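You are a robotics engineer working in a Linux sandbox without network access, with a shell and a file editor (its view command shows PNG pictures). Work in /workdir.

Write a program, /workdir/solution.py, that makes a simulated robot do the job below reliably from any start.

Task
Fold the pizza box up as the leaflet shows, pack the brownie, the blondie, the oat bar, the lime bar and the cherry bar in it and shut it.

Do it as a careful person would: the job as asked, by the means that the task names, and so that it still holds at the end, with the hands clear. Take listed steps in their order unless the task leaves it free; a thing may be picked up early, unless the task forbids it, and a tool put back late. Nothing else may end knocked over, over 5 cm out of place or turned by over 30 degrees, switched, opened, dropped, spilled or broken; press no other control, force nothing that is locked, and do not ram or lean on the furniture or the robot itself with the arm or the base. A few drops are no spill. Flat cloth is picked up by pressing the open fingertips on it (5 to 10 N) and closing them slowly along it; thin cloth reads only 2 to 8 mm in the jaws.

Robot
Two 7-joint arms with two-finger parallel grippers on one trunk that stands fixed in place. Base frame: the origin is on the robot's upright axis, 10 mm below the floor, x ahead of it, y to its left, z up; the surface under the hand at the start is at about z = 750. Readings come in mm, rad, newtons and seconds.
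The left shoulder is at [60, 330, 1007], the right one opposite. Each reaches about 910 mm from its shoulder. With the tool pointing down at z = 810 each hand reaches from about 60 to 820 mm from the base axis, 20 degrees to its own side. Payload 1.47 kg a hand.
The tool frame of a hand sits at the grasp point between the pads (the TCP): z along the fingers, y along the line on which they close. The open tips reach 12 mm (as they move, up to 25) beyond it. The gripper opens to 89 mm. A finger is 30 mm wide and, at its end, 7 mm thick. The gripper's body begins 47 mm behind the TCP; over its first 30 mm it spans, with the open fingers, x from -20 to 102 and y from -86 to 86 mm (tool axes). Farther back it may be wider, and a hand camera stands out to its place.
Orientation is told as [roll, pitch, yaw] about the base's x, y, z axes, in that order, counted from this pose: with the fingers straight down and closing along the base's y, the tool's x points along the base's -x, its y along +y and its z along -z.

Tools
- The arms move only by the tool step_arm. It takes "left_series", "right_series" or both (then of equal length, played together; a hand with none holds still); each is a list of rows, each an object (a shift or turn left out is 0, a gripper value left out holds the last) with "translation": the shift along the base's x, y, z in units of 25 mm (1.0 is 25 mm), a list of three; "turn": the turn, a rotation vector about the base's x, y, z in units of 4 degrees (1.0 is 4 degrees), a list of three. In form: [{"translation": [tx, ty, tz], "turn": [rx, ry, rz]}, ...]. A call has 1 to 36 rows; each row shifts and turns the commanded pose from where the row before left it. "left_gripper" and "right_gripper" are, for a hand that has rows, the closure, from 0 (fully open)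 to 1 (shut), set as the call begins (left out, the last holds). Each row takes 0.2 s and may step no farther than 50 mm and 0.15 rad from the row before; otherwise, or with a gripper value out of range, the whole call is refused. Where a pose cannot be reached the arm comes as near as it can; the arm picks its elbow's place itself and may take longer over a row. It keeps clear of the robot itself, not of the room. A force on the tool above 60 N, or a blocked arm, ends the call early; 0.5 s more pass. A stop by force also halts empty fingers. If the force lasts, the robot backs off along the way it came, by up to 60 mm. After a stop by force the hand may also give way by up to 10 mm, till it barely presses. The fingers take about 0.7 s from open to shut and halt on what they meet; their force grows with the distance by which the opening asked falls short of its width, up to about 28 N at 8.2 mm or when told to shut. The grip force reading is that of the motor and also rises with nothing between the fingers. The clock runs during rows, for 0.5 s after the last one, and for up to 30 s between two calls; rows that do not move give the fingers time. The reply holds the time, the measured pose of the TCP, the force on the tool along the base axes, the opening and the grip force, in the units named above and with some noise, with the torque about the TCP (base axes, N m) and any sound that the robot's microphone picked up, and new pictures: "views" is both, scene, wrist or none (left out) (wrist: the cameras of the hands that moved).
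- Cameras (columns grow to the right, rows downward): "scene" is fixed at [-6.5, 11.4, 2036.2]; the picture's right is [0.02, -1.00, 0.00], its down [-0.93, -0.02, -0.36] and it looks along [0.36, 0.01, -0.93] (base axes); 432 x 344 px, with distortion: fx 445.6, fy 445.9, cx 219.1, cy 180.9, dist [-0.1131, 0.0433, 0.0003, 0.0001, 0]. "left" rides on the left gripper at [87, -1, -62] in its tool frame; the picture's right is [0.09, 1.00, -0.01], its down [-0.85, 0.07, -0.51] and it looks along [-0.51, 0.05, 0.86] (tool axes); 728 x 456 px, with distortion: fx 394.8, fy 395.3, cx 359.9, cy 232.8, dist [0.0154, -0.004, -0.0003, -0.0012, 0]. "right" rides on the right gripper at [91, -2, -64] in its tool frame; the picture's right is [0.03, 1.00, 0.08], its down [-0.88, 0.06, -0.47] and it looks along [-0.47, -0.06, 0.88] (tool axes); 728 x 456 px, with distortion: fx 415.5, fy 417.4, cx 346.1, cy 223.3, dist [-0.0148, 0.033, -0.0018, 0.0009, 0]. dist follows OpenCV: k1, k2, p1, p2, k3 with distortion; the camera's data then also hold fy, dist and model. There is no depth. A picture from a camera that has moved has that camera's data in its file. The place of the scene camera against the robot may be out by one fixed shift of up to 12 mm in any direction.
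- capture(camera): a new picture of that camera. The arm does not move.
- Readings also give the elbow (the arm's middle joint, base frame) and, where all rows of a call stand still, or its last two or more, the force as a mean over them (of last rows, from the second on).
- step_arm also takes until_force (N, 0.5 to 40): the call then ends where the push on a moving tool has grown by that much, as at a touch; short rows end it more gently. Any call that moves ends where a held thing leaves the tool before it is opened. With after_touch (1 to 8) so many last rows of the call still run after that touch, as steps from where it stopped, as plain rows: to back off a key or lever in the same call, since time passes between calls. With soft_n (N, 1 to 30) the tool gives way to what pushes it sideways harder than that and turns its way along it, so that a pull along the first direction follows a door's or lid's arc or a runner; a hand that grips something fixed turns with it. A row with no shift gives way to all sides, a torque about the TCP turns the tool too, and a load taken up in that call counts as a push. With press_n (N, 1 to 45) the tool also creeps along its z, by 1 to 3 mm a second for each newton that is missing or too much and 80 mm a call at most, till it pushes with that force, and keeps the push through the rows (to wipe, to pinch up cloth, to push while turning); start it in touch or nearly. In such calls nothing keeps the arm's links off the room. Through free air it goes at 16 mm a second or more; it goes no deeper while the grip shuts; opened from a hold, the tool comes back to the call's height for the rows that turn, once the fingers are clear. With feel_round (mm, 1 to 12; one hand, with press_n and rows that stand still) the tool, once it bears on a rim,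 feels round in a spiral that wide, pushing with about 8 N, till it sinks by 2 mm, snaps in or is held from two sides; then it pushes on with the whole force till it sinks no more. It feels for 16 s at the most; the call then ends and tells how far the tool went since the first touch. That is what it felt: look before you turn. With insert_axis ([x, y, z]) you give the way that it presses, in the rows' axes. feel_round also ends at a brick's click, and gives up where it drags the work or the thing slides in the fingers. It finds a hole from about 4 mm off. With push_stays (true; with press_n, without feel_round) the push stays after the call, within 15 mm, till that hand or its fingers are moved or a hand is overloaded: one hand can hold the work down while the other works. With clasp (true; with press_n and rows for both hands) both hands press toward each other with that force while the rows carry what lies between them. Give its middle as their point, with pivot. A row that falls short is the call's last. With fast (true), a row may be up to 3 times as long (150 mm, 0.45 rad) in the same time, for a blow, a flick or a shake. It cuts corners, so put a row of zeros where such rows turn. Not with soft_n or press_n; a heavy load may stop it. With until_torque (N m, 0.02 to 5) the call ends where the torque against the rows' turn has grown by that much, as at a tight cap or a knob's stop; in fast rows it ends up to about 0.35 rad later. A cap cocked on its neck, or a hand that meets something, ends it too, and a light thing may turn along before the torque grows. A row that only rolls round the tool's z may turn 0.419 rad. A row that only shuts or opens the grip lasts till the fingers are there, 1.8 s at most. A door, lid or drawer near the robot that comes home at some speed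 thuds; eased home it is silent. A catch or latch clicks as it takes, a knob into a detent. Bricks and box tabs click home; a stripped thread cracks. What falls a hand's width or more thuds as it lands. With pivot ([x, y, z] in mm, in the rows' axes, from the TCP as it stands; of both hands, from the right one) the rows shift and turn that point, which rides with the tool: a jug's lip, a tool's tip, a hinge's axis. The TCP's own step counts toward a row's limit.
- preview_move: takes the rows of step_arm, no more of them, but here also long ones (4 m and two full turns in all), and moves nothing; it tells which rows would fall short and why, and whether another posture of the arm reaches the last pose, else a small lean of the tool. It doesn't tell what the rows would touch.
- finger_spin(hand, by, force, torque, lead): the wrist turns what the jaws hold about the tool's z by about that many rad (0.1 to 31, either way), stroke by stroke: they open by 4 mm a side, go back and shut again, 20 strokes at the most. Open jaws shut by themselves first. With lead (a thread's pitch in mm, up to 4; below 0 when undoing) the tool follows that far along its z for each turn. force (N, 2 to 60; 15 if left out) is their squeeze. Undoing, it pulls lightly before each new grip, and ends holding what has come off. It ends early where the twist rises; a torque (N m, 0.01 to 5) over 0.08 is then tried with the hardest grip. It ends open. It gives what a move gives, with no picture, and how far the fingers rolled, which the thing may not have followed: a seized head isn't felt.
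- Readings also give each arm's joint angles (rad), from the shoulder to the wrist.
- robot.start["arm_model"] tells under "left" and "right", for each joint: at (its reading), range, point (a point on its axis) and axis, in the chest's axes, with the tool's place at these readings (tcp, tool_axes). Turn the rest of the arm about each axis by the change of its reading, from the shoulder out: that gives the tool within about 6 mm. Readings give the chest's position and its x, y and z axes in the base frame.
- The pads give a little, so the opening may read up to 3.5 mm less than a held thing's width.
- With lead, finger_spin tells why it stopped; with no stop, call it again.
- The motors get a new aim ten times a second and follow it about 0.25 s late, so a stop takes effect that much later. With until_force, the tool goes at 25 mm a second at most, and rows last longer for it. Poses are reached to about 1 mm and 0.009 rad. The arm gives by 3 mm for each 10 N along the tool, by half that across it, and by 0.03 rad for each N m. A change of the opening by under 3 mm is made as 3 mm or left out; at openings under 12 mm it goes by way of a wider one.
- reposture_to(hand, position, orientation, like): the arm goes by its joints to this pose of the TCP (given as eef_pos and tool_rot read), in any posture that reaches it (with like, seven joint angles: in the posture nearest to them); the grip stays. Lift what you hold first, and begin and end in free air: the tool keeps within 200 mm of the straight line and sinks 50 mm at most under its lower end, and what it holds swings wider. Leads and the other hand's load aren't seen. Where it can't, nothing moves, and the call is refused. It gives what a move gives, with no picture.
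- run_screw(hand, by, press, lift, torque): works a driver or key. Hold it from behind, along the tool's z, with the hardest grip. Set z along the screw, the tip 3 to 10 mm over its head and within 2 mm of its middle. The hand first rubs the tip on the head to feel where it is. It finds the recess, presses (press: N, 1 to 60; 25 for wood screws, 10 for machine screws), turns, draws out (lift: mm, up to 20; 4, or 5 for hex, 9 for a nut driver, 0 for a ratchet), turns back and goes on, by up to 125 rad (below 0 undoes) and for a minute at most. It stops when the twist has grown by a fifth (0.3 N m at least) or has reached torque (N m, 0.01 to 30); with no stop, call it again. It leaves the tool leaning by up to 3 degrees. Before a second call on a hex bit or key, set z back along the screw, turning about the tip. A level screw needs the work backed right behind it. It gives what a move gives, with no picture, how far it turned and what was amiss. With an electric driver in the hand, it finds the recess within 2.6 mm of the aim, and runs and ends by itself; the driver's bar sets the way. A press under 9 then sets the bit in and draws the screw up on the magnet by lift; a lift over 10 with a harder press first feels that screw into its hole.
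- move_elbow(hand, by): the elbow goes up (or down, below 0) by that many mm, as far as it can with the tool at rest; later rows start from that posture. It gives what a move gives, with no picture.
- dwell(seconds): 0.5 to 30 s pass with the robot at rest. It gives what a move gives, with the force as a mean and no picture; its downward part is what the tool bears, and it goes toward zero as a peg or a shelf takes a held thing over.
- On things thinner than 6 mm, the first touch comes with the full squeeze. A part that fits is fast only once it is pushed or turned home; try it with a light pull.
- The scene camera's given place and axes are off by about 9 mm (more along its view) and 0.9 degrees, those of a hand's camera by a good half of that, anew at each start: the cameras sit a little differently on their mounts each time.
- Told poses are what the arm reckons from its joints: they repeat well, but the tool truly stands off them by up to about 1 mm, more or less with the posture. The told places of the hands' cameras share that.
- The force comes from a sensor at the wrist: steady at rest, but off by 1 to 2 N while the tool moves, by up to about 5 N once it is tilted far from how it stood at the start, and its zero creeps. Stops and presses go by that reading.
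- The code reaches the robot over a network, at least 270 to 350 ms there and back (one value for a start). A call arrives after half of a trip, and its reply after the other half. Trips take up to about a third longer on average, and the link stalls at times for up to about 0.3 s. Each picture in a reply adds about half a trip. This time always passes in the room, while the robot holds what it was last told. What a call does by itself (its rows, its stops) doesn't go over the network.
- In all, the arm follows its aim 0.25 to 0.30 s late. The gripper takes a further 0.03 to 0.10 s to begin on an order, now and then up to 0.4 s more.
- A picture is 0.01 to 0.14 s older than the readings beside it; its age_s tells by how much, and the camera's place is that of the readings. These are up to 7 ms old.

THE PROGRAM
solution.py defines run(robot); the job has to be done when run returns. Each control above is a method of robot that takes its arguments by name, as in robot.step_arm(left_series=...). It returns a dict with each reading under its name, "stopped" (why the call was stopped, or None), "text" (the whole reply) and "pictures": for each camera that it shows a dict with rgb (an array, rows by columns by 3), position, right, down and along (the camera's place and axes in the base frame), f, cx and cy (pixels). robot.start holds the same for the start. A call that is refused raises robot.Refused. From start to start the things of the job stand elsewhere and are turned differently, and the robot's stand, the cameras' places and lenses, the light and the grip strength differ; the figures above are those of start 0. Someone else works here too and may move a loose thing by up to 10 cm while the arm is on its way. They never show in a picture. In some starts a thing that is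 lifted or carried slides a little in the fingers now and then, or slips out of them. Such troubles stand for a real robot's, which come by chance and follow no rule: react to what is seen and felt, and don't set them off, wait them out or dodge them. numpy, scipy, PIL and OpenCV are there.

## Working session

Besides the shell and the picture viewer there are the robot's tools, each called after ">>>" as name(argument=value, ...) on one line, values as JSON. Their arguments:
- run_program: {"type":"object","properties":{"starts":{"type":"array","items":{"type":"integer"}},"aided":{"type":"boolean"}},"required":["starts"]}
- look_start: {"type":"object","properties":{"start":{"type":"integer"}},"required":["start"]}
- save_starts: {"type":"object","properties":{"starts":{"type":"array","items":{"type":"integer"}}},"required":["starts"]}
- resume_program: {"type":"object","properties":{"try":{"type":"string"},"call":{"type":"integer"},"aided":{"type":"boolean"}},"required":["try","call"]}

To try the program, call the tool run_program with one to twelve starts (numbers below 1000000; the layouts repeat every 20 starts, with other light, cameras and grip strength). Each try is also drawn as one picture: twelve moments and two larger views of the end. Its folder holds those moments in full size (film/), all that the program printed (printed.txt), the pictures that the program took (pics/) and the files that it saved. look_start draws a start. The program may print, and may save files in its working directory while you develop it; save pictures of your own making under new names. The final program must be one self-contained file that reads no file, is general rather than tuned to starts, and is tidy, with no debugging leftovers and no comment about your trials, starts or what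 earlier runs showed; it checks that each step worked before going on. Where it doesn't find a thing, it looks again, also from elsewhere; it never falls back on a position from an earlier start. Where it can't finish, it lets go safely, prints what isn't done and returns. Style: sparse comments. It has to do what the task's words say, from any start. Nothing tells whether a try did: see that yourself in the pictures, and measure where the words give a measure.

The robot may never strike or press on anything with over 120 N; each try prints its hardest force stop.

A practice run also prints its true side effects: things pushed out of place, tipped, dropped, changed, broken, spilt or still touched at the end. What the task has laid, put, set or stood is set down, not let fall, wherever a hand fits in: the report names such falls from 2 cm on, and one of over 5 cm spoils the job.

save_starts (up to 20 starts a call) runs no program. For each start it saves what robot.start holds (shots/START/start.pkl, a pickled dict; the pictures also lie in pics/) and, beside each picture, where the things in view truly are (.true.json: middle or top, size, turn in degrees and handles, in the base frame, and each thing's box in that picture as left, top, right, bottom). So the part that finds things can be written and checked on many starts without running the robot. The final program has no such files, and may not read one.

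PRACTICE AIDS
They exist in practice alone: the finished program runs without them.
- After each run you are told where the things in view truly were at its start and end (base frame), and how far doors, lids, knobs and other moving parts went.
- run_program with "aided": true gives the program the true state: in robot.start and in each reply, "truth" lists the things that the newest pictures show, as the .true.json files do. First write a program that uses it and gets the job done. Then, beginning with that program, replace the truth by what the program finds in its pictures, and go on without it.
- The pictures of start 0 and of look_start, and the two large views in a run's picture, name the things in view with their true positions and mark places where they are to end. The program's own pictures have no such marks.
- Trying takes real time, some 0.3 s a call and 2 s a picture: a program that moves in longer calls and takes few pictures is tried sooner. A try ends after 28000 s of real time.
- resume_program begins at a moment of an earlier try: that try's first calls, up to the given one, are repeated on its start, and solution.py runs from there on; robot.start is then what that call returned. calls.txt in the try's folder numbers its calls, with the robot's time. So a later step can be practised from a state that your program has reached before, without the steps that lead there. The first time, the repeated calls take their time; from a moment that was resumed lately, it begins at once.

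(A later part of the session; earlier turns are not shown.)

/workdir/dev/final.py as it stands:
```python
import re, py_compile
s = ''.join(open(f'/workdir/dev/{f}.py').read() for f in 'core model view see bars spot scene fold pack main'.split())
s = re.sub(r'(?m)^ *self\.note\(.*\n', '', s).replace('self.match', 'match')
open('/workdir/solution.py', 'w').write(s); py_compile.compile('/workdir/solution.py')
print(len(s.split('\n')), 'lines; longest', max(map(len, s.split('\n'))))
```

```bash
cd /workdir && python3 dev/final.py && cp solution.py dev/final_136.py && diff dev/final_127.py solution.py; python3 -m pyflakes solution.py 2>&1 | head
```

```text
1660 lines; longest 137
893c893
< CREASED, UPRIGHT = 8, 80
---
> CREASED, SLOPING, UPRIGHT = 8, 15, 80
1015,1026c1015,1016
<     def crease(self, part, x, y, length, angle):
<         """Squeezes two flat panels up against each other. One that is creased already is stood up to back the other."""
<         names, pair = both_of(part), self.across(x, y, length)
<         self.hover(pair, *[name for name in names if self.folds[name]])
<         creased = [panel for panel, name in zip(pair, names) if self.folds[name] > CREASED]
<         if len(creased) == 2:
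<             return
<         self.lower(*pair)
<         for panel in creased:
<             self.together(pair, lambda finger: [finger.at(length + 2, 0.5, -1)], step=3)
<             self.arms.move(panel.hand, *panel.sweep(12, 90), step=3)
<             panel.length = 2
---
>     def pry_pair(self, pair, names, angle):
>         """Squeezes two flat panels up against each other."""
1031d1020
<         self.expect(names, CREASED)
1033c1022
<     def fold_over(self, panel, holder, most, force):
---
>     def fold_over(self, panel, holder, most, force, flat=False):
1038a1028,1029
>         if flat:
>             self.pry([panel], 42, 21, holder)
1109c1100,1102
<         self.springy = both_of('side')
---
>         """A side that is creased already is stood up to back the other."""
>         names, sides = both_of('side'), self.across(SIDE_X, 0, WALL)
>         self.springy = names
1111c1104,1114
<         self.crease('side', SIDE_X, 0, WALL, 46)
---
>         self.hover(sides, *[name for name in names if self.folds[name]])
>         creased = [side for side, name in zip(sides, names) if self.folds[name] > CREASED]
>         if len(creased) == 2:
>             return
>         self.lower(*sides)
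>         for side in creased:
>             self.together(sides, lambda finger: [finger.at(WALL + 2, 0.5, -1)], step=3)
>             self.arms.move(side.hand, *side.sweep(12, 90), step=3)
>             side.length = 2
>         self.pry_pair(sides, names, 46)
>         self.expect(names, CREASED)
1277c1280,1281
<         self.springy = ['back']
---
>         """Leaves both wings sloping, so that a finger gets under them."""
>         names, wings, self.springy = both_of('wing'), self.across(WING_X, 240, 40), ['back']
1279,1282c1283,1292
<         self.crease('wing', WING_X, 240, 40, 42)
<         if self.folds['far wing'] < 28:
<             self.fold_over(self.across(WING_X, 240, 40)[1], self.across(32, 240)[0], 58, 0)
<             self.folds['far wing'] = 29
---
>         self.hover(wings, *[name for name in names if self.folds[name]])
>         if max(self.folds[name] for name in names) < CREASED:
>             self.lower(*wings)
>             self.pry_pair(wings, names, 42)
>         for name, wing, holder in zip(names, wings, self.across(32, 240)[::-1]):
>             if self.folds[name] < 28:
>                 self.fold_over(wing, holder, 68, 0, flat=attempt and self.folds[name] < SLOPING)
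>                 self.folds[name] = 32
>         self.hover(wings, *names)
>         self.expect(names, SLOPING)
python3.13: No module named pyflakes
```

>>> run_program(starts=[138,139,140,141,142,143,144,145,146,147], aided=false)

```text
start 138: the program ran to its end; ended at 1223 s after 587 calls; force stops 0; side effects: none; picture: runs/136_start138/film.png
truly, at the start (base frame, mm): pizza box middle [444.0, 9.0, 741.0], turned 3.0 degrees; brownie middle [672.0, -146.0, 763.0], turned -33.0 degrees; pizza box inside top [443.0, 11.0, 743.0], turned 3.0 degrees; blondie middle [670.0, -40.0, 763.0], turned 66.0 degrees; oat bar middle [669.0, 34.0, 763.0], turned -86.0 degrees; lime bar middle [677.0, 117.0, 763.0], turned 170.0 degrees; cherry bar middle [684.0, -231.0, 763.0], turned -169.0 degrees; pizza box lid middle [433.0, 235.0, 741.0], turned to 0.0 degrees (shut 90.0, open 0.0); pizza box back wall middle [438.0, 125.0, 741.0], turned to -0.0 degrees (shut 90.0, open 0.0); pizza box inner wall middle [451.0, -161.0, 741.0], turned to 0.0 degrees (shut 90.0, open 0.0); pizza box wall top middle [450.0, -134.0, 741.0], turned to -0.0 degrees (shut 90.0, open 0.0); pizza box front wall middle [449.0, -107.0, 741.0], turned to -0.0 degrees (shut 90.0, open 0.0); pizza box left lid wing middle [332.0, 234.0, 741.0], turned to 0.0 degrees (shut 90.0, open 0.0); pizza box left back ear middle [328.0, 119.0, 741.0], turned to 0.0 degrees (shut 90.0, open 0.0); pizza box right lid wing middle [534.0, 243.0, 741.0], turned to 0.0 degrees (shut 90.0, open 0.0); pizza box left front ear middle [339.0, -113.0, 741.0], turned to -0.0 degrees (shut 90.0, open 0.0)
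truly, at the end (base frame, mm): pizza box middle [435.0, -30.0, 741.0], turned 8.0 degrees; pizza box inside top [435.0, -28.0, 743.0], turned 8.0 degrees; pizza box wall top middle [447.0, -117.0, 789.0], turned to 93.5 degrees (shut 90.0, open 0.0); pizza box front wall middle [448.0, -121.0, 766.0], turned to 89.4 degrees (shut 90.0, open 0.0); pizza box inner wall middle [447.0, -113.0, 765.0], turned to 85.6 degrees (shut 90.0, open 0.0); pizza box lid flap middle [446.0, -109.0, 763.0], turned to 85.1 degrees (shut 90.0, open 0.0); pizza box lid middle [434.0, -23.0, 786.0], turned to 94.6 degrees (shut 90.0, open 0.0); pizza box right lid wing middle [512.0, -14.0, 768.0], turned to 100.2 degrees (shut 90.0, open 0.0); pizza box left lid wing middle [356.0, -36.0, 768.0], turned to 100.2 degrees (shut 90.0, open 0.0); pizza box right side middle [520.0, -18.0, 766.0], turned to 91.3 degrees (shut 90.0, open 0.0); pizza box left side middle [349.0, -42.0, 766.0], turned to 90.3 degrees (shut 90.0, open 0.0); pizza box back wall middle [422.0, 62.0, 766.0], turned to 87.6 degrees (shut 90.0, open 0.0); marble slab middle [673.0, -39.0, 746.0], turned 90.0 degrees; pulp strainer middle [371.0, -444.0, 752.0], turned -60.0 degrees; spouted juice bowl middle [615.0, -509.0, 770.0], turned -40.0 degrees
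truly, parts that move: pizza box lid turns from 90 (shut) to 0 (open) degrees: 0 at the start, -0.9 to 94.6 on the way, 94.6 at the end; pizza box back wall turns from 90 (shut) to 0 (open) degrees: -0 at the start, -0.2 to 90.9 on the way, 87.6 at the end; pizza box inner wall turns from 90 (shut) to 0 (open) degrees: 0 at the start, 0 to 109.4 on the way, 85.6 at the end; pizza box wall top turns from 90 (shut) to 0 (open) degrees: -0 at the start, -0 to 95.1 on the way, 93.5 at the end; pizza box front wall turns from 90 (shut) to 0 (open) degrees: -0 at the start, -0 to 91.3 on the way, 89.4 at the end; pizza box left lid wing turns from 90 (shut) to 0 (open) degrees: 0 at the start, 0 to 172 on the way, 100.2 at the end; pizza box left back ear turns from 90 (shut) to 0 (open) degrees: 0 at the start, -78.9 to 171.8 on the way, 92.2 at the end; pizza box right lid wing turns from 90 (shut) to 0 (open) degrees: 0 at the start, 0 to 172 on the way, 100.2 at the end
The box is folded, packed and shut.

start 139: the program ran to its end; ended at 1244 s after 601 calls; force stops 0; side effects: none; picture: runs/136_start139/film.png
truly, at the start (base frame, mm): pizza box middle [533.0, -1.0, 732.0], turned -1.0 degrees; brownie middle [764.0, -23.0, 754.0], turned 59.0 degrees; pizza box inside top [533.0, 1.0, 734.0], turned -1.0 degrees; blondie middle [750.0, -201.0, 753.0], turned 141.0 degrees; oat bar middle [764.0, -105.0, 753.0], turned -43.0 degrees; lime bar middle [766.0, 156.0, 753.0], turned 101.0 degrees; cherry bar middle [763.0, 57.0, 753.0], turned 147.0 degrees; pizza box left front ear middle [420.0, -115.0, 732.0], turned to -0.0 degrees (shut 90.0, open 0.0); pizza box left lid wing middle [438.0, 231.0, 732.0], turned to 0.0 degrees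 (shut 90.0, open 0.0); pizza box left back ear middle [425.0, 117.0, 732.0], turned to 0.0 degrees (shut 90.0, open 0.0); pizza box inner wall middle [529.0, -171.0, 732.0], turned to 0.0 degrees (shut 90.0, open 0.0); pizza box wall top middle [530.0, -144.0, 732.0], turned to -0.0 degrees (shut 90.0, open 0.0); pizza box front wall middle [530.0, -116.0, 732.0], turned to -0.0 degrees (shut 90.0, open 0.0); pizza box lid middle [538.0, 226.0, 732.0], turned to 0.0 degrees (shut 90.0, open 0.0); pizza box back wall middle [536.0, 115.0, 732.0], turned to -0.0 degrees (shut 90.0, open 0.0); pizza box left side middle [422.0, 2.0, 732.0], turned to 0.0 degrees (shut 90.0, open 0.0)
truly, at the end (base frame, mm): pizza box inside top [466.0, -7.0, 734.0], turned 6.0 degrees; pizza box wall top middle [475.0, -97.0, 780.0], turned to 94.3 degrees (shut 90.0, open 0.0); pizza box front wall middle [476.0, -100.0, 756.0], turned to 89.4 degrees (shut 90.0, open 0.0); pizza box inner wall middle [475.0, -93.0, 756.0], turned to 84.8 degrees (shut 90.0, open 0.0); pizza box lid flap middle [474.0, -88.0, 754.0], turned to 85.1 degrees (shut 90.0, open 0.0); pizza box lid middle [465.0, -2.0, 777.0], turned to 94.5 degrees (shut 90.0, open 0.0); pizza box right lid wing middle [544.0, 4.0, 758.0], turned to 100.1 degrees (shut 90.0, open 0.0); pizza box left lid wing middle [387.0, -12.0, 758.0], turned to 99.5 degrees (shut 90.0, open 0.0); pizza box right side middle [551.0, 1.0, 756.0], turned to 91.3 degrees (shut 90.0, open 0.0); pizza box left side middle [380.0, -18.0, 756.0], turned to 91.1 degrees (shut 90.0, open 0.0); pizza box back wall middle [456.0, 83.0, 756.0], turned to 87.6 degrees (shut 90.0, open 0.0); marble slab middle [759.0, -17.0, 736.0], turned -90.0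 degrees; pulp strainer middle [487.0, -492.0, 743.0], turned -49.0 degrees
truly, parts that move: pizza box left front ear turns from 90 (shut) to 0 (open) degrees: -0 at the start, -78.9 to 172 on the way, 89.6 at the end; pizza box left lid wing turns from 90 (shut) to 0 (open) degrees: 0 at the start, -0.1 to 171.8 on the way, 99.5 at the end; pizza box left back ear turns from 90 (shut) to 0 (open) degrees: 0 at the start, -78.9 to 171.6 on the way, 92.3 at the end; pizza box inner wall turns from 90 (shut) to 0 (open) degrees: 0 at the start, 0 to 109.1 on the way, 84.8 at the end; pizza box wall top turns from 90 (shut) to 0 (open) degrees: -0 at the start, -0 to 94.9 on the way, 94.3 at the end; pizza box front wall turns from 90 (shut) to 0 (open) degrees: -0 at the start, -0 to 91.2 on the way, 89.4 at the end; pizza box lid turns from 90 (shut) to 0 (open) degrees: 0 at the start, -0.8 to 94.5 on the way, 94.5 at the end; pizza box back wall turns from 90 (shut) to 0 (open) degrees: -0 at the start, -0.2 to 91 on the way, 87.6 at the end
The box is folded, packed and shut.

start 140: the program ran to its end; ended at 1233 s after 602 calls; force stops 0; side effects: none; picture: runs/136_start140/film.png
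truly, at the start (base frame, mm): pizza box middle [399.0, 26.0, 751.0], turned 6.0 degrees; brownie middle [606.0, -131.0, 773.0], turned 163.0 degrees; pizza box inside top [399.0, 28.0, 753.0], turned 6.0 degrees; blondie middle [589.0, -47.0, 774.0], turned 0.0 degrees; oat bar middle [603.0, 47.0, 773.0], turned 12.0 degrees; lime bar middle [606.0, -191.0, 773.0], turned 77.0 degrees; cherry bar middle [594.0, -268.0, 773.0], turned -38.0 degrees; pizza box inner wall middle [417.0, -143.0, 751.0], turned to 0.0 degrees (shut 90.0, open 0.0); pizza box wall top middle [415.0, -116.0, 751.0], turned to -0.0 degrees (shut 90.0, open 0.0); pizza box front wall middle [412.0, -89.0, 751.0], turned to -0.0 degrees (shut 90.0, open 0.0); pizza box left front ear middle [302.0, -102.0, 751.0], turned to -0.0 degrees (shut 90.0, open 0.0); pizza box right front ear middle [522.0, -79.0, 751.0], turned to -0.0 degrees (shut 90.0, open 0.0); marble slab middle [603.0, -119.0, 756.0], turned -91.0 degrees; pulp strainer middle [365.0, -404.0, 762.0], turned -53.0 degrees; pizza box back wall middle [387.0, 141.0, 751.0], turned to -0.0 degrees (shut 90.0, open 0.0); pizza box left back ear middle [277.0, 129.0, 751.0], turned to 0.0 degrees (shut 90.0, open 0.0)
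truly, at the end (base frame, mm): pizza box inside top [383.0, 14.0, 753.0], turned -13.0 degrees; pizza box wall top middle [363.0, -74.0, 799.0], turned to 93.6 degrees (shut 90.0, open 0.0); pizza box front wall middle [362.0, -77.0, 775.0], turned to 89.4 degrees (shut 90.0, open 0.0); pizza box inner wall middle [363.0, -70.0, 775.0], turned to 85.6 degrees (shut 90.0, open 0.0); pizza box lid flap middle [364.0, -66.0, 773.0], turned to 85.0 degrees (shut 90.0, open 0.0); pizza box lid middle [384.0, 19.0, 796.0], turned to 94.6 degrees (shut 90.0, open 0.0); pizza box left lid wing middle [307.0, 34.0, 777.0], turned to 99.4 degrees (shut 90.0, open 0.0); pizza box right lid wing middle [461.0, -1.0, 777.0], turned to 99.3 degrees (shut 90.0, open 0.0); pizza box left side middle [299.0, 31.0, 775.0], turned to 91.5 degrees (shut 90.0, open 0.0); pizza box right side middle [466.0, -7.0, 775.0], turned to 91.2 degrees (shut 90.0, open 0.0); pizza box back wall middle [404.0, 102.0, 775.0], turned to 87.5 degrees (shut 90.0, open 0.0); marble slab middle [603.0, -119.0, 756.0], turned -91.0 degrees; box leaflet middle [794.0, 91.0, 882.0], turned -88.0 degrees; spouted juice bowl middle [603.0, -447.0, 778.0], turned -45.0 degrees
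truly, parts that move: pizza box inner wall turns from 90 (shut) to 0 (open) degrees: 0 at the start, 0 to 105.2 on the way, 85.6 at the end; pizza box wall top turns from 90 (shut) to 0 (open) degrees: -0 at the start, -0 to 97.5 on the way, 93.6 at the end; pizza box front wall turns from 90 (shut) to 0 (open) degrees: -0 at the start, -0 to 91.3 on the way, 89.4 at the end; pizza box left front ear turns from 90 (shut) to 0 (open) degrees: -0 at the start, -78.9 to 172 on the way, 89.6 at the end; pizza box right front ear turns from 90 (shut) to 0 (open) degrees: -0 at the start, -78.9 to 169.9 on the way, 89.6 at the end; pizza box back wall turns from 90 (shut) to 0 (open) degrees: -0 at the start, -0.2 to 90.7 on the way, 87.5 at the end; pizza box left back ear turns from 90 (shut) to 0 (open) degrees: 0 at the start, -78.9 to 172 on the way, 89.5 at the end; pizza box left lid wing turns from 90 (shut) to 0 (open) degrees: 0 at the start, 0 to 172 on the way, 99.4 at the end
pack bar 4: stopped in row 1 (right hand): the force on the tool changed by as much as was asked; the commanded pose now lies on the row's line, as far along as the tool got
The box is folded, packed and shut.

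start 141: the program ran to its end; ended at 1252 s after 598 calls; force stops 0; side effects: none; picture: runs/136_start141/film.png
truly, at the start (base frame, mm): pizza box middle [460.0, -171.0, 744.0], turned 29.0 degrees; brownie middle [628.0, -67.0, 766.0], turned 58.0 degrees; pizza box inside top [459.0, -169.0, 745.0], turned 29.0 degrees; blondie middle [602.0, 72.0, 765.0], turned 26.0 degrees; oat bar middle [655.0, -141.0, 765.0], turned 152.0 degrees; lime bar middle [612.0, 2.0, 766.0], turned 169.0 degrees; cherry bar middle [575.0, 146.0, 766.0], turned 109.0 degrees; pizza box left side middle [362.0, -224.0, 744.0], turned to 0.0 degrees (shut 90.0, open 0.0); pizza box back wall middle [404.0, -69.0, 744.0], turned to -0.0 degrees (shut 90.0, open 0.0); pizza box right lid wing middle [438.0, 79.0, 744.0], turned to 0.0 degrees (shut 90.0, open 0.0); pizza box front wall middle [515.0, -272.0, 744.0], turned to -0.0 degrees (shut 90.0, open 0.0); pizza box left back ear middle [307.0, -123.0, 744.0], turned to 0.0 degrees (shut 90.0, open 0.0); pizza box right side middle [557.0, -118.0, 744.0], turned to 0.0 degrees (shut 90.0, open 0.0); pizza box left front ear middle [419.0, -327.0, 744.0], turned to -0.0 degrees (shut 90.0, open 0.0); pizza box wall top middle [528.0, -296.0, 744.0], turned to -0.0 degrees (shut 90.0, open 0.0); pizza box lid middle [351.0, 28.0, 744.0], turned to 0.0 degrees (shut 90.0, open 0.0)
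truly, at the end (base frame, mm): pizza box inside top [369.0, -106.0, 745.0], turned 4.0 degrees; pizza box wall top middle [375.0, -196.0, 792.0], turned to 93.8 degrees (shut 90.0, open 0.0); pizza box front wall middle [375.0, -199.0, 768.0], turned to 89.4 degrees (shut 90.0, open 0.0); pizza box inner wall middle [375.0, -192.0, 768.0], turned to 85.3 degrees (shut 90.0, open 0.0); pizza box lid flap middle [375.0, -187.0, 766.0], turned to 85.1 degrees (shut 90.0, open 0.0); pizza box lid middle [369.0, -100.0, 789.0], turned to 94.6 degrees (shut 90.0, open 0.0); pizza box left lid wing middle [291.0, -108.0, 770.0], turned to 100.0 degrees (shut 90.0, open 0.0); pizza box right lid wing middle [448.0, -98.0, 770.0], turned to 100.1 degrees (shut 90.0, open 0.0); pizza box left side middle [284.0, -113.0, 768.0], turned to 91.5 degrees (shut 90.0, open 0.0); pizza box right side middle [455.0, -102.0, 768.0], turned to 91.2 degrees (shut 90.0, open 0.0); pizza box back wall middle [363.0, -15.0, 768.0], turned to 87.6 degrees (shut 90.0, open 0.0); pulp strainer middle [399.0, -541.0, 755.0], turned -63.0 degrees; marble slab middle [614.0, 9.0, 749.0], turned -76.0 degrees
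truly, parts that move: pizza box left side turns from 90 (shut) to 0 (open) degrees: 0 at the start, 0 to 161.6 on the way, 91.5 at the end; pizza box back wall turns from 90 (shut) to 0 (open) degrees: -0 at the start, -0.2 to 90.7 on the way, 87.6 at the end; pizza box right lid wing turns from 90 (shut) to 0 (open) degrees: 0 at the start, 0 to 172 on the way, 100.1 at the end; pizza box front wall turns from 90 (shut) to 0 (open) degrees: -0 at the start, -0.1 to 91.3 on the way, 89.4 at the end; pizza box left back ear turns from 90 (shut) to 0 (open) degrees: 0 at the start, -78.9 to 172 on the way, 90 at the end; pizza box right side turns from 90 (shut) to 0 (open) degrees: 0 at the start, 0 to 161.5 on the way, 91.2 at the end; pizza box left front ear turns from 90 (shut) to 0 (open) degrees: -0 at the start, -78.9 to 172 on the way, 89.6 at the end; pizza box wall top turns from 90 (shut) to 0 (open) degrees: -0 at the start, -0 to 95 on the way, 93.8 at the end
The box is folded, packed and shut.

start 142: the program ran to its end; ended at 1256 s after 596 calls; force stops 0; side effects: none; picture: runs/136_start142/film.png
truly, at the start (base frame, mm): pizza box middle [469.0, -78.0, 736.0], turned 33.0 degrees; brownie middle [740.0, -176.0, 758.0], turned -33.0 degrees; pizza box inside top [468.0, -76.0, 738.0], turned 33.0 degrees; blondie middle [679.0, 179.0, 758.0], turned 122.0 degrees; oat bar middle [708.0, 3.0, 758.0], turned 78.0 degrees; lime bar middle [697.0, 80.0, 757.0], turned -48.0 degrees; cherry bar middle [718.0, -89.0, 757.0], turned 27.0 degrees; pizza box right lid wing middle [426.0, 169.0, 736.0], turned to 0.0 degrees (shut 90.0, open 0.0); pizza box right back ear middle [497.0, 79.0, 736.0], turned to 0.0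 degrees (shut 90.0, open 0.0); pizza box lid middle [344.0, 111.0, 736.0], turned to 0.0 degrees (shut 90.0, open 0.0); pizza box back wall middle [405.0, 19.0, 736.0], turned to -0.0 degrees (shut 90.0, open 0.0); pizza box left front ear middle [441.0, -237.0, 736.0], turned to -0.0 degrees (shut 90.0, open 0.0); pizza box lid flap middle [285.0, 199.0, 736.0], turned to 0.0 degrees (shut 90.0, open 0.0); pizza box left side middle [376.0, -139.0, 736.0], turned to 0.0 degrees (shut 90.0, open 0.0); pizza box front wall middle [532.0, -174.0, 736.0], turned to -0.0 degrees (shut 90.0, open 0.0); pizza box right side middle [561.0, -17.0, 736.0], turned to 0.0 degrees (shut 90.0, open 0.0)
truly, at the end (base frame, mm): pizza box inside top [437.0, -27.0, 738.0], turned 8.0 degrees; pizza box wall top middle [449.0, -117.0, 784.0], turned to 93.7 degrees (shut 90.0, open 0.0); pizza box front wall middle [450.0, -120.0, 761.0], turned to 89.4 degrees (shut 90.0, open 0.0); pizza box inner wall middle [449.0, -113.0, 760.0], turned to 85.4 degrees (shut 90.0, open 0.0); pizza box lid flap middle [448.0, -109.0, 758.0], turned to 85.2 degrees (shut 90.0, open 0.0); pizza box lid middle [436.0, -22.0, 781.0], turned to 94.5 degrees (shut 90.0, open 0.0); pizza box left lid wing middle [359.0, -35.0, 763.0], turned to 100.2 degrees (shut 90.0, open 0.0); pizza box right lid wing middle [515.0, -14.0, 763.0], turned to 100.2 degrees (shut 90.0, open 0.0); pizza box left side middle [352.0, -41.0, 761.0], turned to 91.0 degrees (shut 90.0, open 0.0); pizza box right side middle [522.0, -17.0, 761.0], turned to 91.5 degrees (shut 90.0, open 0.0); pizza box back wall middle [425.0, 63.0, 761.0], turned to 87.7 degrees (shut 90.0, open 0.0); marble slab middle [708.0, -5.0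, 741.0], turned -80.0 degrees; pulp strainer middle [508.0, -554.0, 748.0], turned -118.0 degrees
truly, parts that move: pizza box right lid wing turns from 90 (shut) to 0 (open) degrees: 0 at the start, 0 to 172 on the way, 100.2 at the end; pizza box right back ear turns from 90 (shut) to 0 (open) degrees: 0 at the start, -78.9 to 170.4 on the way, 92.6 at the end; pizza box lid turns from 90 (shut) to 0 (open) degrees: 0 at the start, -0.2 to 94.5 on the way, 94.5 at the end; pizza box back wall turns from 90 (shut) to 0 (open) degrees: -0 at the start, -0.2 to 91.1 on the way, 87.7 at the end; pizza box left front ear turns from 90 (shut) to 0 (open) degrees: -0 at the start, -78.9 to 171.7 on the way, 89.6 at the end; pizza box lid flap turns from 90 (shut) to 0 (open) degrees: 0 at the start, 0 to 104.8 on the way, 85.2 at the end; pizza box left side turns from 90 (shut) to 0 (open) degrees: 0 at the start, -0.4 to 161.3 on the way, 91 at the end; pizza box front wall turns from 90 (shut) to 0 (open) degrees: -0 at the start, -0 to 91.4 on the way, 89.4 at the end
The box is folded, packed and shut.

start 143: the program ran to its end; ended at 1258 s after 588 calls; force stops 0; side effects: none; picture: runs/136_start143/film.png
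truly, at the start (base frame, mm): pizza box middle [453.0, 86.0, 738.0], turned -15.0 degrees; brownie middle [616.0, -50.0, 759.0], turned -84.0 degrees; pizza box inside top [454.0, 88.0, 740.0], turned -15.0 degrees; blondie middle [644.0, 83.0, 760.0], turned -101.0 degrees; oat bar middle [624.0, 21.0, 761.0], turned -117.0 degrees; lime bar middle [598.0, -127.0, 760.0], turned 127.0 degrees; cherry bar middle [664.0, 147.0, 760.0], turned 91.0 degrees; pizza box back wall middle [483.0, 198.0, 738.0], turned to -0.0 degrees (shut 90.0, open 0.0); pizza box right back ear middle [590.0, 169.0, 738.0], turned to 0.0 degrees (shut 90.0, open 0.0); pizza box lid middle [511.0, 305.0, 738.0], turned to 0.0 degrees (shut 90.0, open 0.0); pizza box right lid wing middle [609.0, 282.0, 738.0], turned to 0.0 degrees (shut 90.0, open 0.0); pizza box left back ear middle [376.0, 226.0, 738.0], turned to 0.0 degrees (shut 90.0, open 0.0); pizza box left lid wing middle [415.0, 334.0, 738.0], turned to 0.0 degrees (shut 90.0, open 0.0); pizza box right side middle [560.0, 58.0, 738.0], turned to 0.0 degrees (shut 90.0, open 0.0); pizza box left side middle [346.0, 115.0, 738.0], turned to 0.0 degrees (shut 90.0, open 0.0); pizza box lid flap middle [539.0, 407.0, 738.0], turned to 0.0 degrees (shut 90.0, open 0.0)
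truly, at the end (base frame, mm): pizza box inside top [403.0, 40.0, 740.0], turned -1.0 degrees; pizza box wall top middle [401.0, -50.0, 786.0], turned to 93.5 degrees (shut 90.0, open 0.0); pizza box front wall middle [401.0, -53.0, 762.0], turned to 89.4 degrees (shut 90.0, open 0.0); pizza box inner wall middle [401.0, -46.0, 762.0], turned to 85.7 degrees (shut 90.0, open 0.0); pizza box lid flap middle [401.0, -42.0, 760.0], turned to 85.1 degrees (shut 90.0, open 0.0); pizza box lid middle [403.0, 45.0, 783.0], turned to 94.6 degrees (shut 90.0, open 0.0); pizza box right lid wing middle [482.0, 41.0, 764.0], turned to 100.2 degrees (shut 90.0, open 0.0); pizza box left lid wing middle [324.0, 45.0, 764.0], turned to 99.8 degrees (shut 90.0, open 0.0); pizza box right side middle [489.0, 37.0, 762.0], turned to 91.4 degrees (shut 90.0, open 0.0); pizza box left side middle [317.0, 40.0, 762.0], turned to 91.5 degrees (shut 90.0, open 0.0); pizza box back wall middle [405.0, 131.0, 762.0], turned to 87.6 degrees (shut 90.0, open 0.0); marble slab middle [629.0, 20.0, 743.0], turned -103.0 degrees; pulp strainer middle [319.0, -378.0, 750.0], turned -73.0 degrees; box leaflet middle [803.0, -79.0, 869.0], turned -97.0 degrees
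truly, parts that move: pizza box back wall turns from 90 (shut) to 0 (open) degrees: -0 at the start, -0.2 to 91 on the way, 87.6 at the end; pizza box right back ear turns from 90 (shut) to 0 (open) degrees: 0 at the start, -78.9 to 169.9 on the way, 92.4 at the end; pizza box lid turns from 90 (shut) to 0 (open) degrees: 0 at the start, 0 to 94.6 on the way, 94.6 at the end; pizza box right lid wing turns from 90 (shut) to 0 (open) degrees: 0 at the start, 0 to 172 on the way, 100.2 at the end; pizza box left back ear turns from 90 (shut) to 0 (open) degrees: 0 at the start, -78.9 to 172 on the way, 92.5 at the end; pizza box left lid wing turns from 90 (shut) to 0 (open) degrees: 0 at the start, 0 to 171.7 on the way, 99.8 at the end; pizza box right side turns from 90 (shut) to 0 (open) degrees: 0 at the start, 0 to 161.7 on the way, 91.4 at the end; pizza box left side turns from 90 (shut) to 0 (open) degrees: 0 at the start, 0 to 161.3 on the way, 91.5 at the end
The box is folded, packed and shut.

start 144: the program ran to its end; ended at 1184 s after 575 calls; force stops 0; side effects: none; picture: runs/136_start144/film.png
truly, at the start (base frame, mm): pizza box middle [467.0, -139.0, 741.0], turned 6.0 degrees; brownie middle [702.0, 136.0, 762.0], turned -11.0 degrees; pizza box inside top [467.0, -137.0, 742.0], turned 6.0 degrees; blondie middle [706.0, -161.0, 762.0], turned -38.0 degrees; oat bar middle [693.0, -96.0, 762.0], turned 16.0 degrees; lime bar middle [695.0, -16.0, 762.0], turned 156.0 degrees; cherry bar middle [703.0, 58.0, 762.0], turned 120.0 degrees; pizza box front wall middle [480.0, -254.0, 741.0], turned to -0.0 degrees (shut 90.0, open 0.0); pizza box wall top middle [482.0, -281.0, 741.0], turned to -0.0 degrees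 (shut 90.0, open 0.0); pizza box inner wall middle [485.0, -308.0, 741.0], turned to 0.0 degrees (shut 90.0, open 0.0); pizza box left front ear middle [370.0, -267.0, 741.0], turned to -0.0 degrees (shut 90.0, open 0.0); pizza box left side middle [357.0, -150.0, 741.0], turned to 0.0 degrees (shut 90.0, open 0.0); pizza box right front ear middle [590.0, -244.0, 741.0], turned to -0.0 degrees (shut 90.0, open 0.0); pizza box right side middle [577.0, -127.0, 741.0], turned to 0.0 degrees (shut 90.0, open 0.0); pulp strainer middle [440.0, -488.0, 753.0], turned -63.0 degrees; pizza box back wall middle [455.0, -23.0, 741.0], turned to -0.0 degrees (shut 90.0, open 0.0)
truly, at the end (base frame, mm): pizza box wall top middle [422.0, -127.0, 789.0], turned to 94.0 degrees (shut 90.0, open 0.0); pizza box front wall middle [422.0, -131.0, 765.0], turned to 89.4 degrees (shut 90.0, open 0.0); pizza box inner wall middle [422.0, -124.0, 765.0], turned to 85.2 degrees (shut 90.0, open 0.0); pizza box lid flap middle [422.0, -119.0, 763.0], turned to 84.9 degrees (shut 90.0, open 0.0); pizza box lid middle [419.0, -32.0, 785.0], turned to 94.6 degrees (shut 90.0, open 0.0); pizza box right lid wing middle [498.0, -32.0, 767.0], turned to 100.1 degrees (shut 90.0, open 0.0); pizza box left lid wing middle [340.0, -37.0, 767.0], turned to 100.0 degrees (shut 90.0, open 0.0); pizza box right side middle [505.0, -36.0, 765.0], turned to 91.4 degrees (shut 90.0, open 0.0); pizza box left side middle [333.0, -42.0, 765.0], turned to 91.5 degrees (shut 90.0, open 0.0); pizza box back wall middle [416.0, 54.0, 765.0], turned to 87.6 degrees (shut 90.0, open 0.0); pulp strainer middle [440.0, -488.0, 753.0], turned -63.0 degrees; marble slab middle [700.0, -6.0, 745.0], turned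 -88.0 degrees; spouted juice bowl middle [616.0, -502.0, 768.0], turned -99.0 degrees
truly, parts that move: pizza box front wall turns from 90 (shut) to 0 (open) degrees: -0 at the start, -0 to 91.2 on the way, 89.4 at the end; pizza box wall top turns from 90 (shut) to 0 (open) degrees: -0 at the start, -0 to 95 on the way, 94 at the end; pizza box inner wall turns from 90 (shut) to 0 (open) degrees: 0 at the start, 0 to 104.9 on the way, 85.2 at the end; pizza box left front ear turns from 90 (shut) to 0 (open) degrees: -0 at the start, -78.9 to 172 on the way, 89.6 at the end; pizza box left side turns from 90 (shut) to 0 (open) degrees: 0 at the start, 0 to 161.3 on the way, 91.5 at the end; pizza box right front ear turns from 90 (shut) to 0 (open) degrees: -0 at the start, -78.9 to 169.6 on the way, 89.6 at the end; pizza box right side turns from 90 (shut) to 0 (open) degrees: 0 at the start, 0 to 161.6 on the way, 91.4 at the end; pizza box back wall turns from 90 (shut) to 0 (open) degrees: -0 at the start, -0.2 to 90.7 on the way, 87.6 at the end
The box is folded, packed and shut.

start 145: the program ran to its end; ended at 1241 s after 591 calls; force stops 0; side effects: none; picture: runs/136_start145/film.png
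truly, at the start (base frame, mm): pizza box middle [408.0, -58.0, 739.0], turned 2.0 degrees; brownie middle [610.0, 66.0, 762.0], turned 61.0 degrees; pizza box inside top [408.0, -56.0, 741.0], turned 2.0 degrees; blondie middle [625.0, 136.0, 761.0], turned -109.0 degrees; oat bar middle [617.0, -12.0, 762.0], turned 44.0 degrees; lime bar middle [610.0, -92.0, 761.0], turned -44.0 degrees; cherry bar middle [609.0, -167.0, 761.0], turned 113.0 degrees; pizza box right lid wing middle [503.0, 174.0, 739.0], turned to 0.0 degrees (shut 90.0, open 0.0); pizza box lid middle [402.0, 169.0, 739.0], turned to 0.0 degrees (shut 90.0, open 0.0); pizza box lid flap middle [399.0, 274.0, 739.0], turned to 0.0 degrees (shut 90.0, open 0.0); pizza box right back ear middle [515.0, 61.0, 739.0], turned to 0.0 degrees (shut 90.0, open 0.0); pizza box back wall middle [405.0, 58.0, 739.0], turned to -0.0 degrees (shut 90.0, open 0.0); pizza box left lid wing middle [301.0, 169.0, 739.0], turned to 0.0 degrees (shut 90.0, open 0.0); pizza box wall top middle [412.0, -201.0, 739.0], turned to -0.0 degrees (shut 90.0, open 0.0); pizza box inner wall middle [413.0, -228.0, 739.0], turned to 0.0 degrees (shut 90.0, open 0.0); pizza box front wall middle [411.0, -173.0, 739.0], turned to -0.0 degrees (shut 90.0, open 0.0)
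truly, at the end (base frame, mm): pizza box inside top [394.0, -44.0, 741.0], turned 0.0 degrees; pizza box wall top middle [395.0, -135.0, 787.0], turned to 93.9 degrees (shut 90.0, open 0.0); pizza box front wall middle [395.0, -138.0, 763.0], turned to 89.4 degrees (shut 90.0, open 0.0); pizza box inner wall middle [395.0, -131.0, 763.0], turned to 85.2 degrees (shut 90.0, open 0.0); pizza box lid flap middle [395.0, -126.0, 761.0], turned to 85.1 degrees (shut 90.0, open 0.0); pizza box lid middle [394.0, -39.0, 784.0], turned to 94.6 degrees (shut 90.0, open 0.0); pizza box left lid wing middle [316.0, -42.0, 765.0], turned to 100.3 degrees (shut 90.0, open 0.0); pizza box right lid wing middle [473.0, -41.0, 765.0], turned to 100.2 degrees (shut 90.0, open 0.0); pizza box left side middle [308.0, -46.0, 763.0], turned to 91.2 degrees (shut 90.0, open 0.0); pizza box right side middle [480.0, -46.0, 763.0], turned to 91.5 degrees (shut 90.0, open 0.0); pizza box back wall middle [394.0, 46.0, 763.0], turned to 87.6 degrees (shut 90.0, open 0.0); marble slab middle [617.0, -17.0, 744.0], turned -91.0 degrees; box leaflet middle [803.0, -53.0, 870.0], turned -94.0 degrees
truly, parts that move: pizza box right lid wing turns from 90 (shut) to 0 (open) degrees: 0 at the start, 0 to 172 on the way, 100.2 at the end; pizza box lid turns from 90 (shut) to 0 (open) degrees: 0 at the start, -1 to 94.6 on the way, 94.6 at the end; pizza box lid flap turns from 90 (shut) to 0 (open) degrees: 0 at the start, 0 to 96.1 on the way, 85.1 at the end; pizza box right back ear turns from 90 (shut) to 0 (open) degrees: 0 at the start, -78.9 to 170.7 on the way, 91.1 at the end; pizza box back wall turns from 90 (shut) to 0 (open) degrees: -0 at the start, -0.2 to 90.7 on the way,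 87.6 at the end; pizza box left lid wing turns from 90 (shut) to 0 (open) degrees: 0 at the start, 0 to 172 on the way, 100.3 at the end; pizza box wall top turns from 90 (shut) to 0 (open) degrees: -0 at the start, -0 to 95 on the way, 93.9 at the end; pizza box inner wall turns from 90 (shut) to 0 (open) degrees: 0 at the start, 0 to 109.3 on the way, 85.2 at the end
The box is folded, packed and shut.

start 146: the program ran to its end; ended at 1250 s after 584 calls; force stops 0; side effects: none; picture: runs/136_start146/film.png
truly, at the start (base frame, mm): pizza box middle [460.0, -27.0, 734.0], turned 0.0 degrees; brownie middle [668.0, -16.0, 755.0], turned -3.0 degrees; pizza box inside top [460.0, -25.0, 736.0], turned 0.0 degrees; blondie middle [692.0, -168.0, 755.0], turned 16.0 degrees; oat bar middle [666.0, 146.0, 755.0], turned 142.0 degrees; lime bar middle [681.0, 62.0, 756.0], turned 172.0 degrees; cherry bar middle [694.0, -77.0, 756.0], turned 20.0 degrees; pizza box wall top middle [459.0, -170.0, 734.0], turned to -0.0 degrees (shut 90.0, open 0.0); pizza box inner wall middle [459.0, -197.0, 734.0], turned to 0.0 degrees (shut 90.0, open 0.0); pizza box front wall middle [459.0, -143.0, 734.0], turned to -0.0 degrees (shut 90.0, open 0.0); pizza box left front ear middle [349.0, -144.0, 734.0], turned to -0.0 degrees (shut 90.0, open 0.0); pizza box lid middle [462.0, 199.0, 734.0], turned to 0.0 degrees (shut 90.0, open 0.0); pizza box lid flap middle [463.0, 305.0, 734.0], turned to 0.0 degrees (shut 90.0, open 0.0); pizza box left lid wing middle [362.0, 203.0, 734.0], turned to 0.0 degrees (shut 90.0, open 0.0); pizza box right front ear middle [570.0, -145.0, 734.0], turned to -0.0 degrees (shut 90.0, open 0.0); pizza box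 right lid wing middle [563.0, 202.0, 734.0], turned to 0.0 degrees (shut 90.0, open 0.0)
truly, at the end (base frame, mm): pizza box inside top [418.0, -34.0, 736.0], turned 1.0 degrees; pizza box wall top middle [420.0, -124.0, 782.0], turned to 93.4 degrees (shut 90.0, open 0.0); pizza box front wall middle [420.0, -128.0, 758.0], turned to 89.4 degrees (shut 90.0, open 0.0); pizza box inner wall middle [420.0, -120.0, 758.0], turned to 85.7 degrees (shut 90.0, open 0.0); pizza box lid flap middle [420.0, -116.0, 756.0], turned to 85.1 degrees (shut 90.0, open 0.0); pizza box lid middle [418.0, -29.0, 779.0], turned to 94.6 degrees (shut 90.0, open 0.0); pizza box left lid wing middle [339.0, -33.0, 760.0], turned to 100.1 degrees (shut 90.0, open 0.0); pizza box right lid wing middle [496.0, -30.0, 760.0], turned to 100.3 degrees (shut 90.0, open 0.0); pizza box left side middle [332.0, -38.0, 758.0], turned to 91.5 degrees (shut 90.0, open 0.0); pizza box right side middle [504.0, -34.0, 758.0], turned to 91.2 degrees (shut 90.0, open 0.0); pizza box back wall middle [416.0, 57.0, 758.0], turned to 87.6 degrees (shut 90.0, open 0.0); pulp strainer middle [410.0, -476.0, 745.0], turned -91.0 degrees; marble slab middle [678.0, -3.0, 738.0], turned -87.0 degrees; drip dish middle [309.0, -557.0, 741.0], turned -141.0 degrees
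truly, parts that move: pizza box wall top turns from 90 (shut) to 0 (open) degrees: -0 at the start, -0 to 95.1 on the way, 93.4 at the end; pizza box inner wall turns from 90 (shut) to 0 (open) degrees: 0 at the start, 0 to 109.2 on the way, 85.7 at the end; pizza box front wall turns from 90 (shut) to 0 (open) degrees: -0 at the start, -0 to 91.3 on the way, 89.4 at the end; pizza box left front ear turns from 90 (shut) to 0 (open) degrees: -0 at the start, -78.9 to 172 on the way, 89.6 at the end; pizza box lid turns from 90 (shut) to 0 (open) degrees: 0 at the start, -0.8 to 94.6 on the way, 94.6 at the end; pizza box lid flap turns from 90 (shut) to 0 (open) degrees: 0 at the start, 0 to 99.5 on the way, 85.1 at the end; pizza box left lid wing turns from 90 (shut) to 0 (open) degrees: 0 at the start, 0 to 172 on the way, 100.1 at the end; pizza box right front ear turns from 90 (shut) to 0 (open) degrees: -0 at the start, -78.9 to 170 on the way, 89.6 at the end
The box is folded, packed and shut.

start 147: the program ran to its end; ended at 1229 s after 581 calls; force stops 0; side effects: none; picture: runs/136_start147/film.png
truly, at the start (base frame, mm): pizza box middle [508.0, -131.0, 734.0], turned 8.0 degrees; brownie middle [712.0, -173.0, 757.0], turned -176.0 degrees; pizza box inside top [508.0, -130.0, 736.0], turned 8.0 degrees; blondie middle [716.0, -4.0, 756.0], turned -161.0 degrees; oat bar middle [740.0, 178.0, 757.0], turned -12.0 degrees; lime bar middle [731.0, 68.0, 757.0], turned -147.0 degrees; cherry bar middle [709.0, -84.0, 757.0], turned 53.0 degrees; pizza box inner wall middle [531.0, -300.0, 734.0], turned to 0.0 degrees (shut 90.0, open 0.0); pizza box wall top middle [528.0, -273.0, 734.0], turned to -0.0 degrees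 (shut 90.0, open 0.0); pizza box front wall middle [524.0, -246.0, 734.0], turned to -0.0 degrees (shut 90.0, open 0.0); pizza box left front ear middle [415.0, -263.0, 734.0], turned to -0.0 degrees (shut 90.0, open 0.0); pizza box lid flap middle [463.0, 198.0, 734.0], turned to 0.0 degrees (shut 90.0, open 0.0); pizza box right lid wing middle [576.0, 110.0, 734.0], turned to 0.0 degrees (shut 90.0, open 0.0); pizza box right front ear middle [634.0, -233.0, 734.0], turned to -0.0 degrees (shut 90.0, open 0.0); pulp strainer middle [432.0, -494.0, 746.0], turned -128.0 degrees; pizza box lid middle [477.0, 93.0, 734.0], turned to 0.0 degrees (shut 90.0, open 0.0)
truly, at the end (base frame, mm): pizza box inside top [475.0, -21.0, 736.0], turned -3.0 degrees; pizza box wall top middle [471.0, -111.0, 782.0], turned to 93.2 degrees (shut 90.0, open 0.0); pizza box front wall middle [471.0, -115.0, 759.0], turned to 89.4 degrees (shut 90.0, open 0.0); pizza box inner wall middle [471.0, -108.0, 758.0], turned to 86.0 degrees (shut 90.0, open 0.0); pizza box lid flap middle [471.0, -103.0, 756.0], turned to 85.0 degrees (shut 90.0, open 0.0); pizza box lid middle [475.0, -16.0, 779.0], turned to 94.6 degrees (shut 90.0, open 0.0); pizza box left lid wing middle [397.0, -15.0, 761.0], turned to 99.9 degrees (shut 90.0, open 0.0); pizza box right lid wing middle [554.0, -22.0, 761.0], turned to 100.0 degrees (shut 90.0, open 0.0); pizza box left side middle [389.0, -19.0, 759.0], turned to 91.5 degrees (shut 90.0, open 0.0); pizza box right side middle [561.0, -27.0, 759.0], turned to 91.4 degrees (shut 90.0, open 0.0); pizza box back wall middle [479.0, 70.0, 759.0], turned to 87.6 degrees (shut 90.0, open 0.0); marble slab middle [721.0, -5.0, 739.0], turned -96.0 degrees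; pulp strainer middle [432.0, -494.0, 746.0], turned -128.0 degrees
truly, parts that move: pizza box inner wall turns from 90 (shut) to 0 (open) degrees: 0 at the start, 0 to 109.4 on the way, 86 at the end; pizza box wall top turns from 90 (shut) to 0 (open) degrees: -0 at the start, -0 to 95 on the way, 93.2 at the end; pizza box front wall turns from 90 (shut) to 0 (open) degrees: -0 at the start, -0 to 91.3 on the way, 89.4 at the end; pizza box left front ear turns from 90 (shut) to 0 (open) degrees: -0 at the start, -78.9 to 172 on the way, 89.6 at the end; pizza box lid flap turns from 90 (shut) to 0 (open) degrees: 0 at the start, 0 to 99.2 on the way, 85 at the end; pizza box right lid wing turns from 90 (shut) to 0 (open) degrees: 0 at the start, 0 to 172 on the way, 100 at the end; pizza box right front ear turns from 90 (shut) to 0 (open) degrees: -0 at the start, -78.9 to 172 on the way, 89.6 at the end; pizza box lid turns from 90 (shut) to 0 (open) degrees: 0 at the start, -1.1 to 94.6 on the way, 94.6 at the end
The box is folded, packed and shut.
```

```bash
cd /workdir; python3 dev/inside.py 136; cat dev/inside.py; ls runs/136_start140/pics/*.png | sed 's/.*\///' | tail -52 | tr '\n' ' '; grep -n "until_force" dev/pack.py
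```

```text
import sys,glob,cv2,json,numpy as np
ims=[]
for d in sorted(glob.glob(f'/workdir/runs/{sys.argv[1]}_start*')):
    P=sorted(glob.glob(d+'/pics/*.png'),key=lambda p:int(p.split('/')[-1].split('_')[0]))
    n=[int(p.split('/')[-1].split('_')[0]) for p in P]
    last=[P[i] for i in range(1,len(P)) if 'scene' in P[i-1] and n[i]==n[i-1]+1][-1]
    im=cv2.imread(last)[:400,130:600]; im=cv2.resize(im,None,fx=.62,fy=.62,interpolation=cv2.INTER_AREA)
    cv2.putText(im,d.split('start')[-1],(5,22),0,.7,(0,0,255),2); ims.append(im)
while len(ims)%4: ims.append(ims[0]*0)
cv2.imwrite('/workdir/v/inside.png',np.vstack([np.hstack(ims[i:i+4]) for i in range(0,len(ims),4)]))
470_scene.png 473_left.png 474_right.png 475_scene.png 485_left.png 486_right.png 487_scene.png 494_left.png 495_right.png 496_scene.png 497_right.png 501_left.png 502_right.png 503_scene.png 506_left.png 507_right.png 508_scene.png 519_left.png 520_right.png 521_scene.png 524_left.png 525_right.png 526_scene.png 529_left.png 530_right.png 531_scene.png 547_left.png 548_right.png 549_scene.png 556_left.png 557_right.png 558_scene.png 559_right.png 564_left.png 565_right.png 566_scene.png 569_left.png 570_right.png 571_scene.png 583_left.png 584_right.png 585_scene.png 592_left.png 593_right.png 594_scene.png 595_left.png 603_left.png 604_right.png 605_scene.png 642_left.png 643_right.png 644_scene.png 146:        a.move(hand, grasp.above(0), until_force=4)
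153:        a.move(hand, grasp.pose(place, yaw), touch=True, until_force=6)
```

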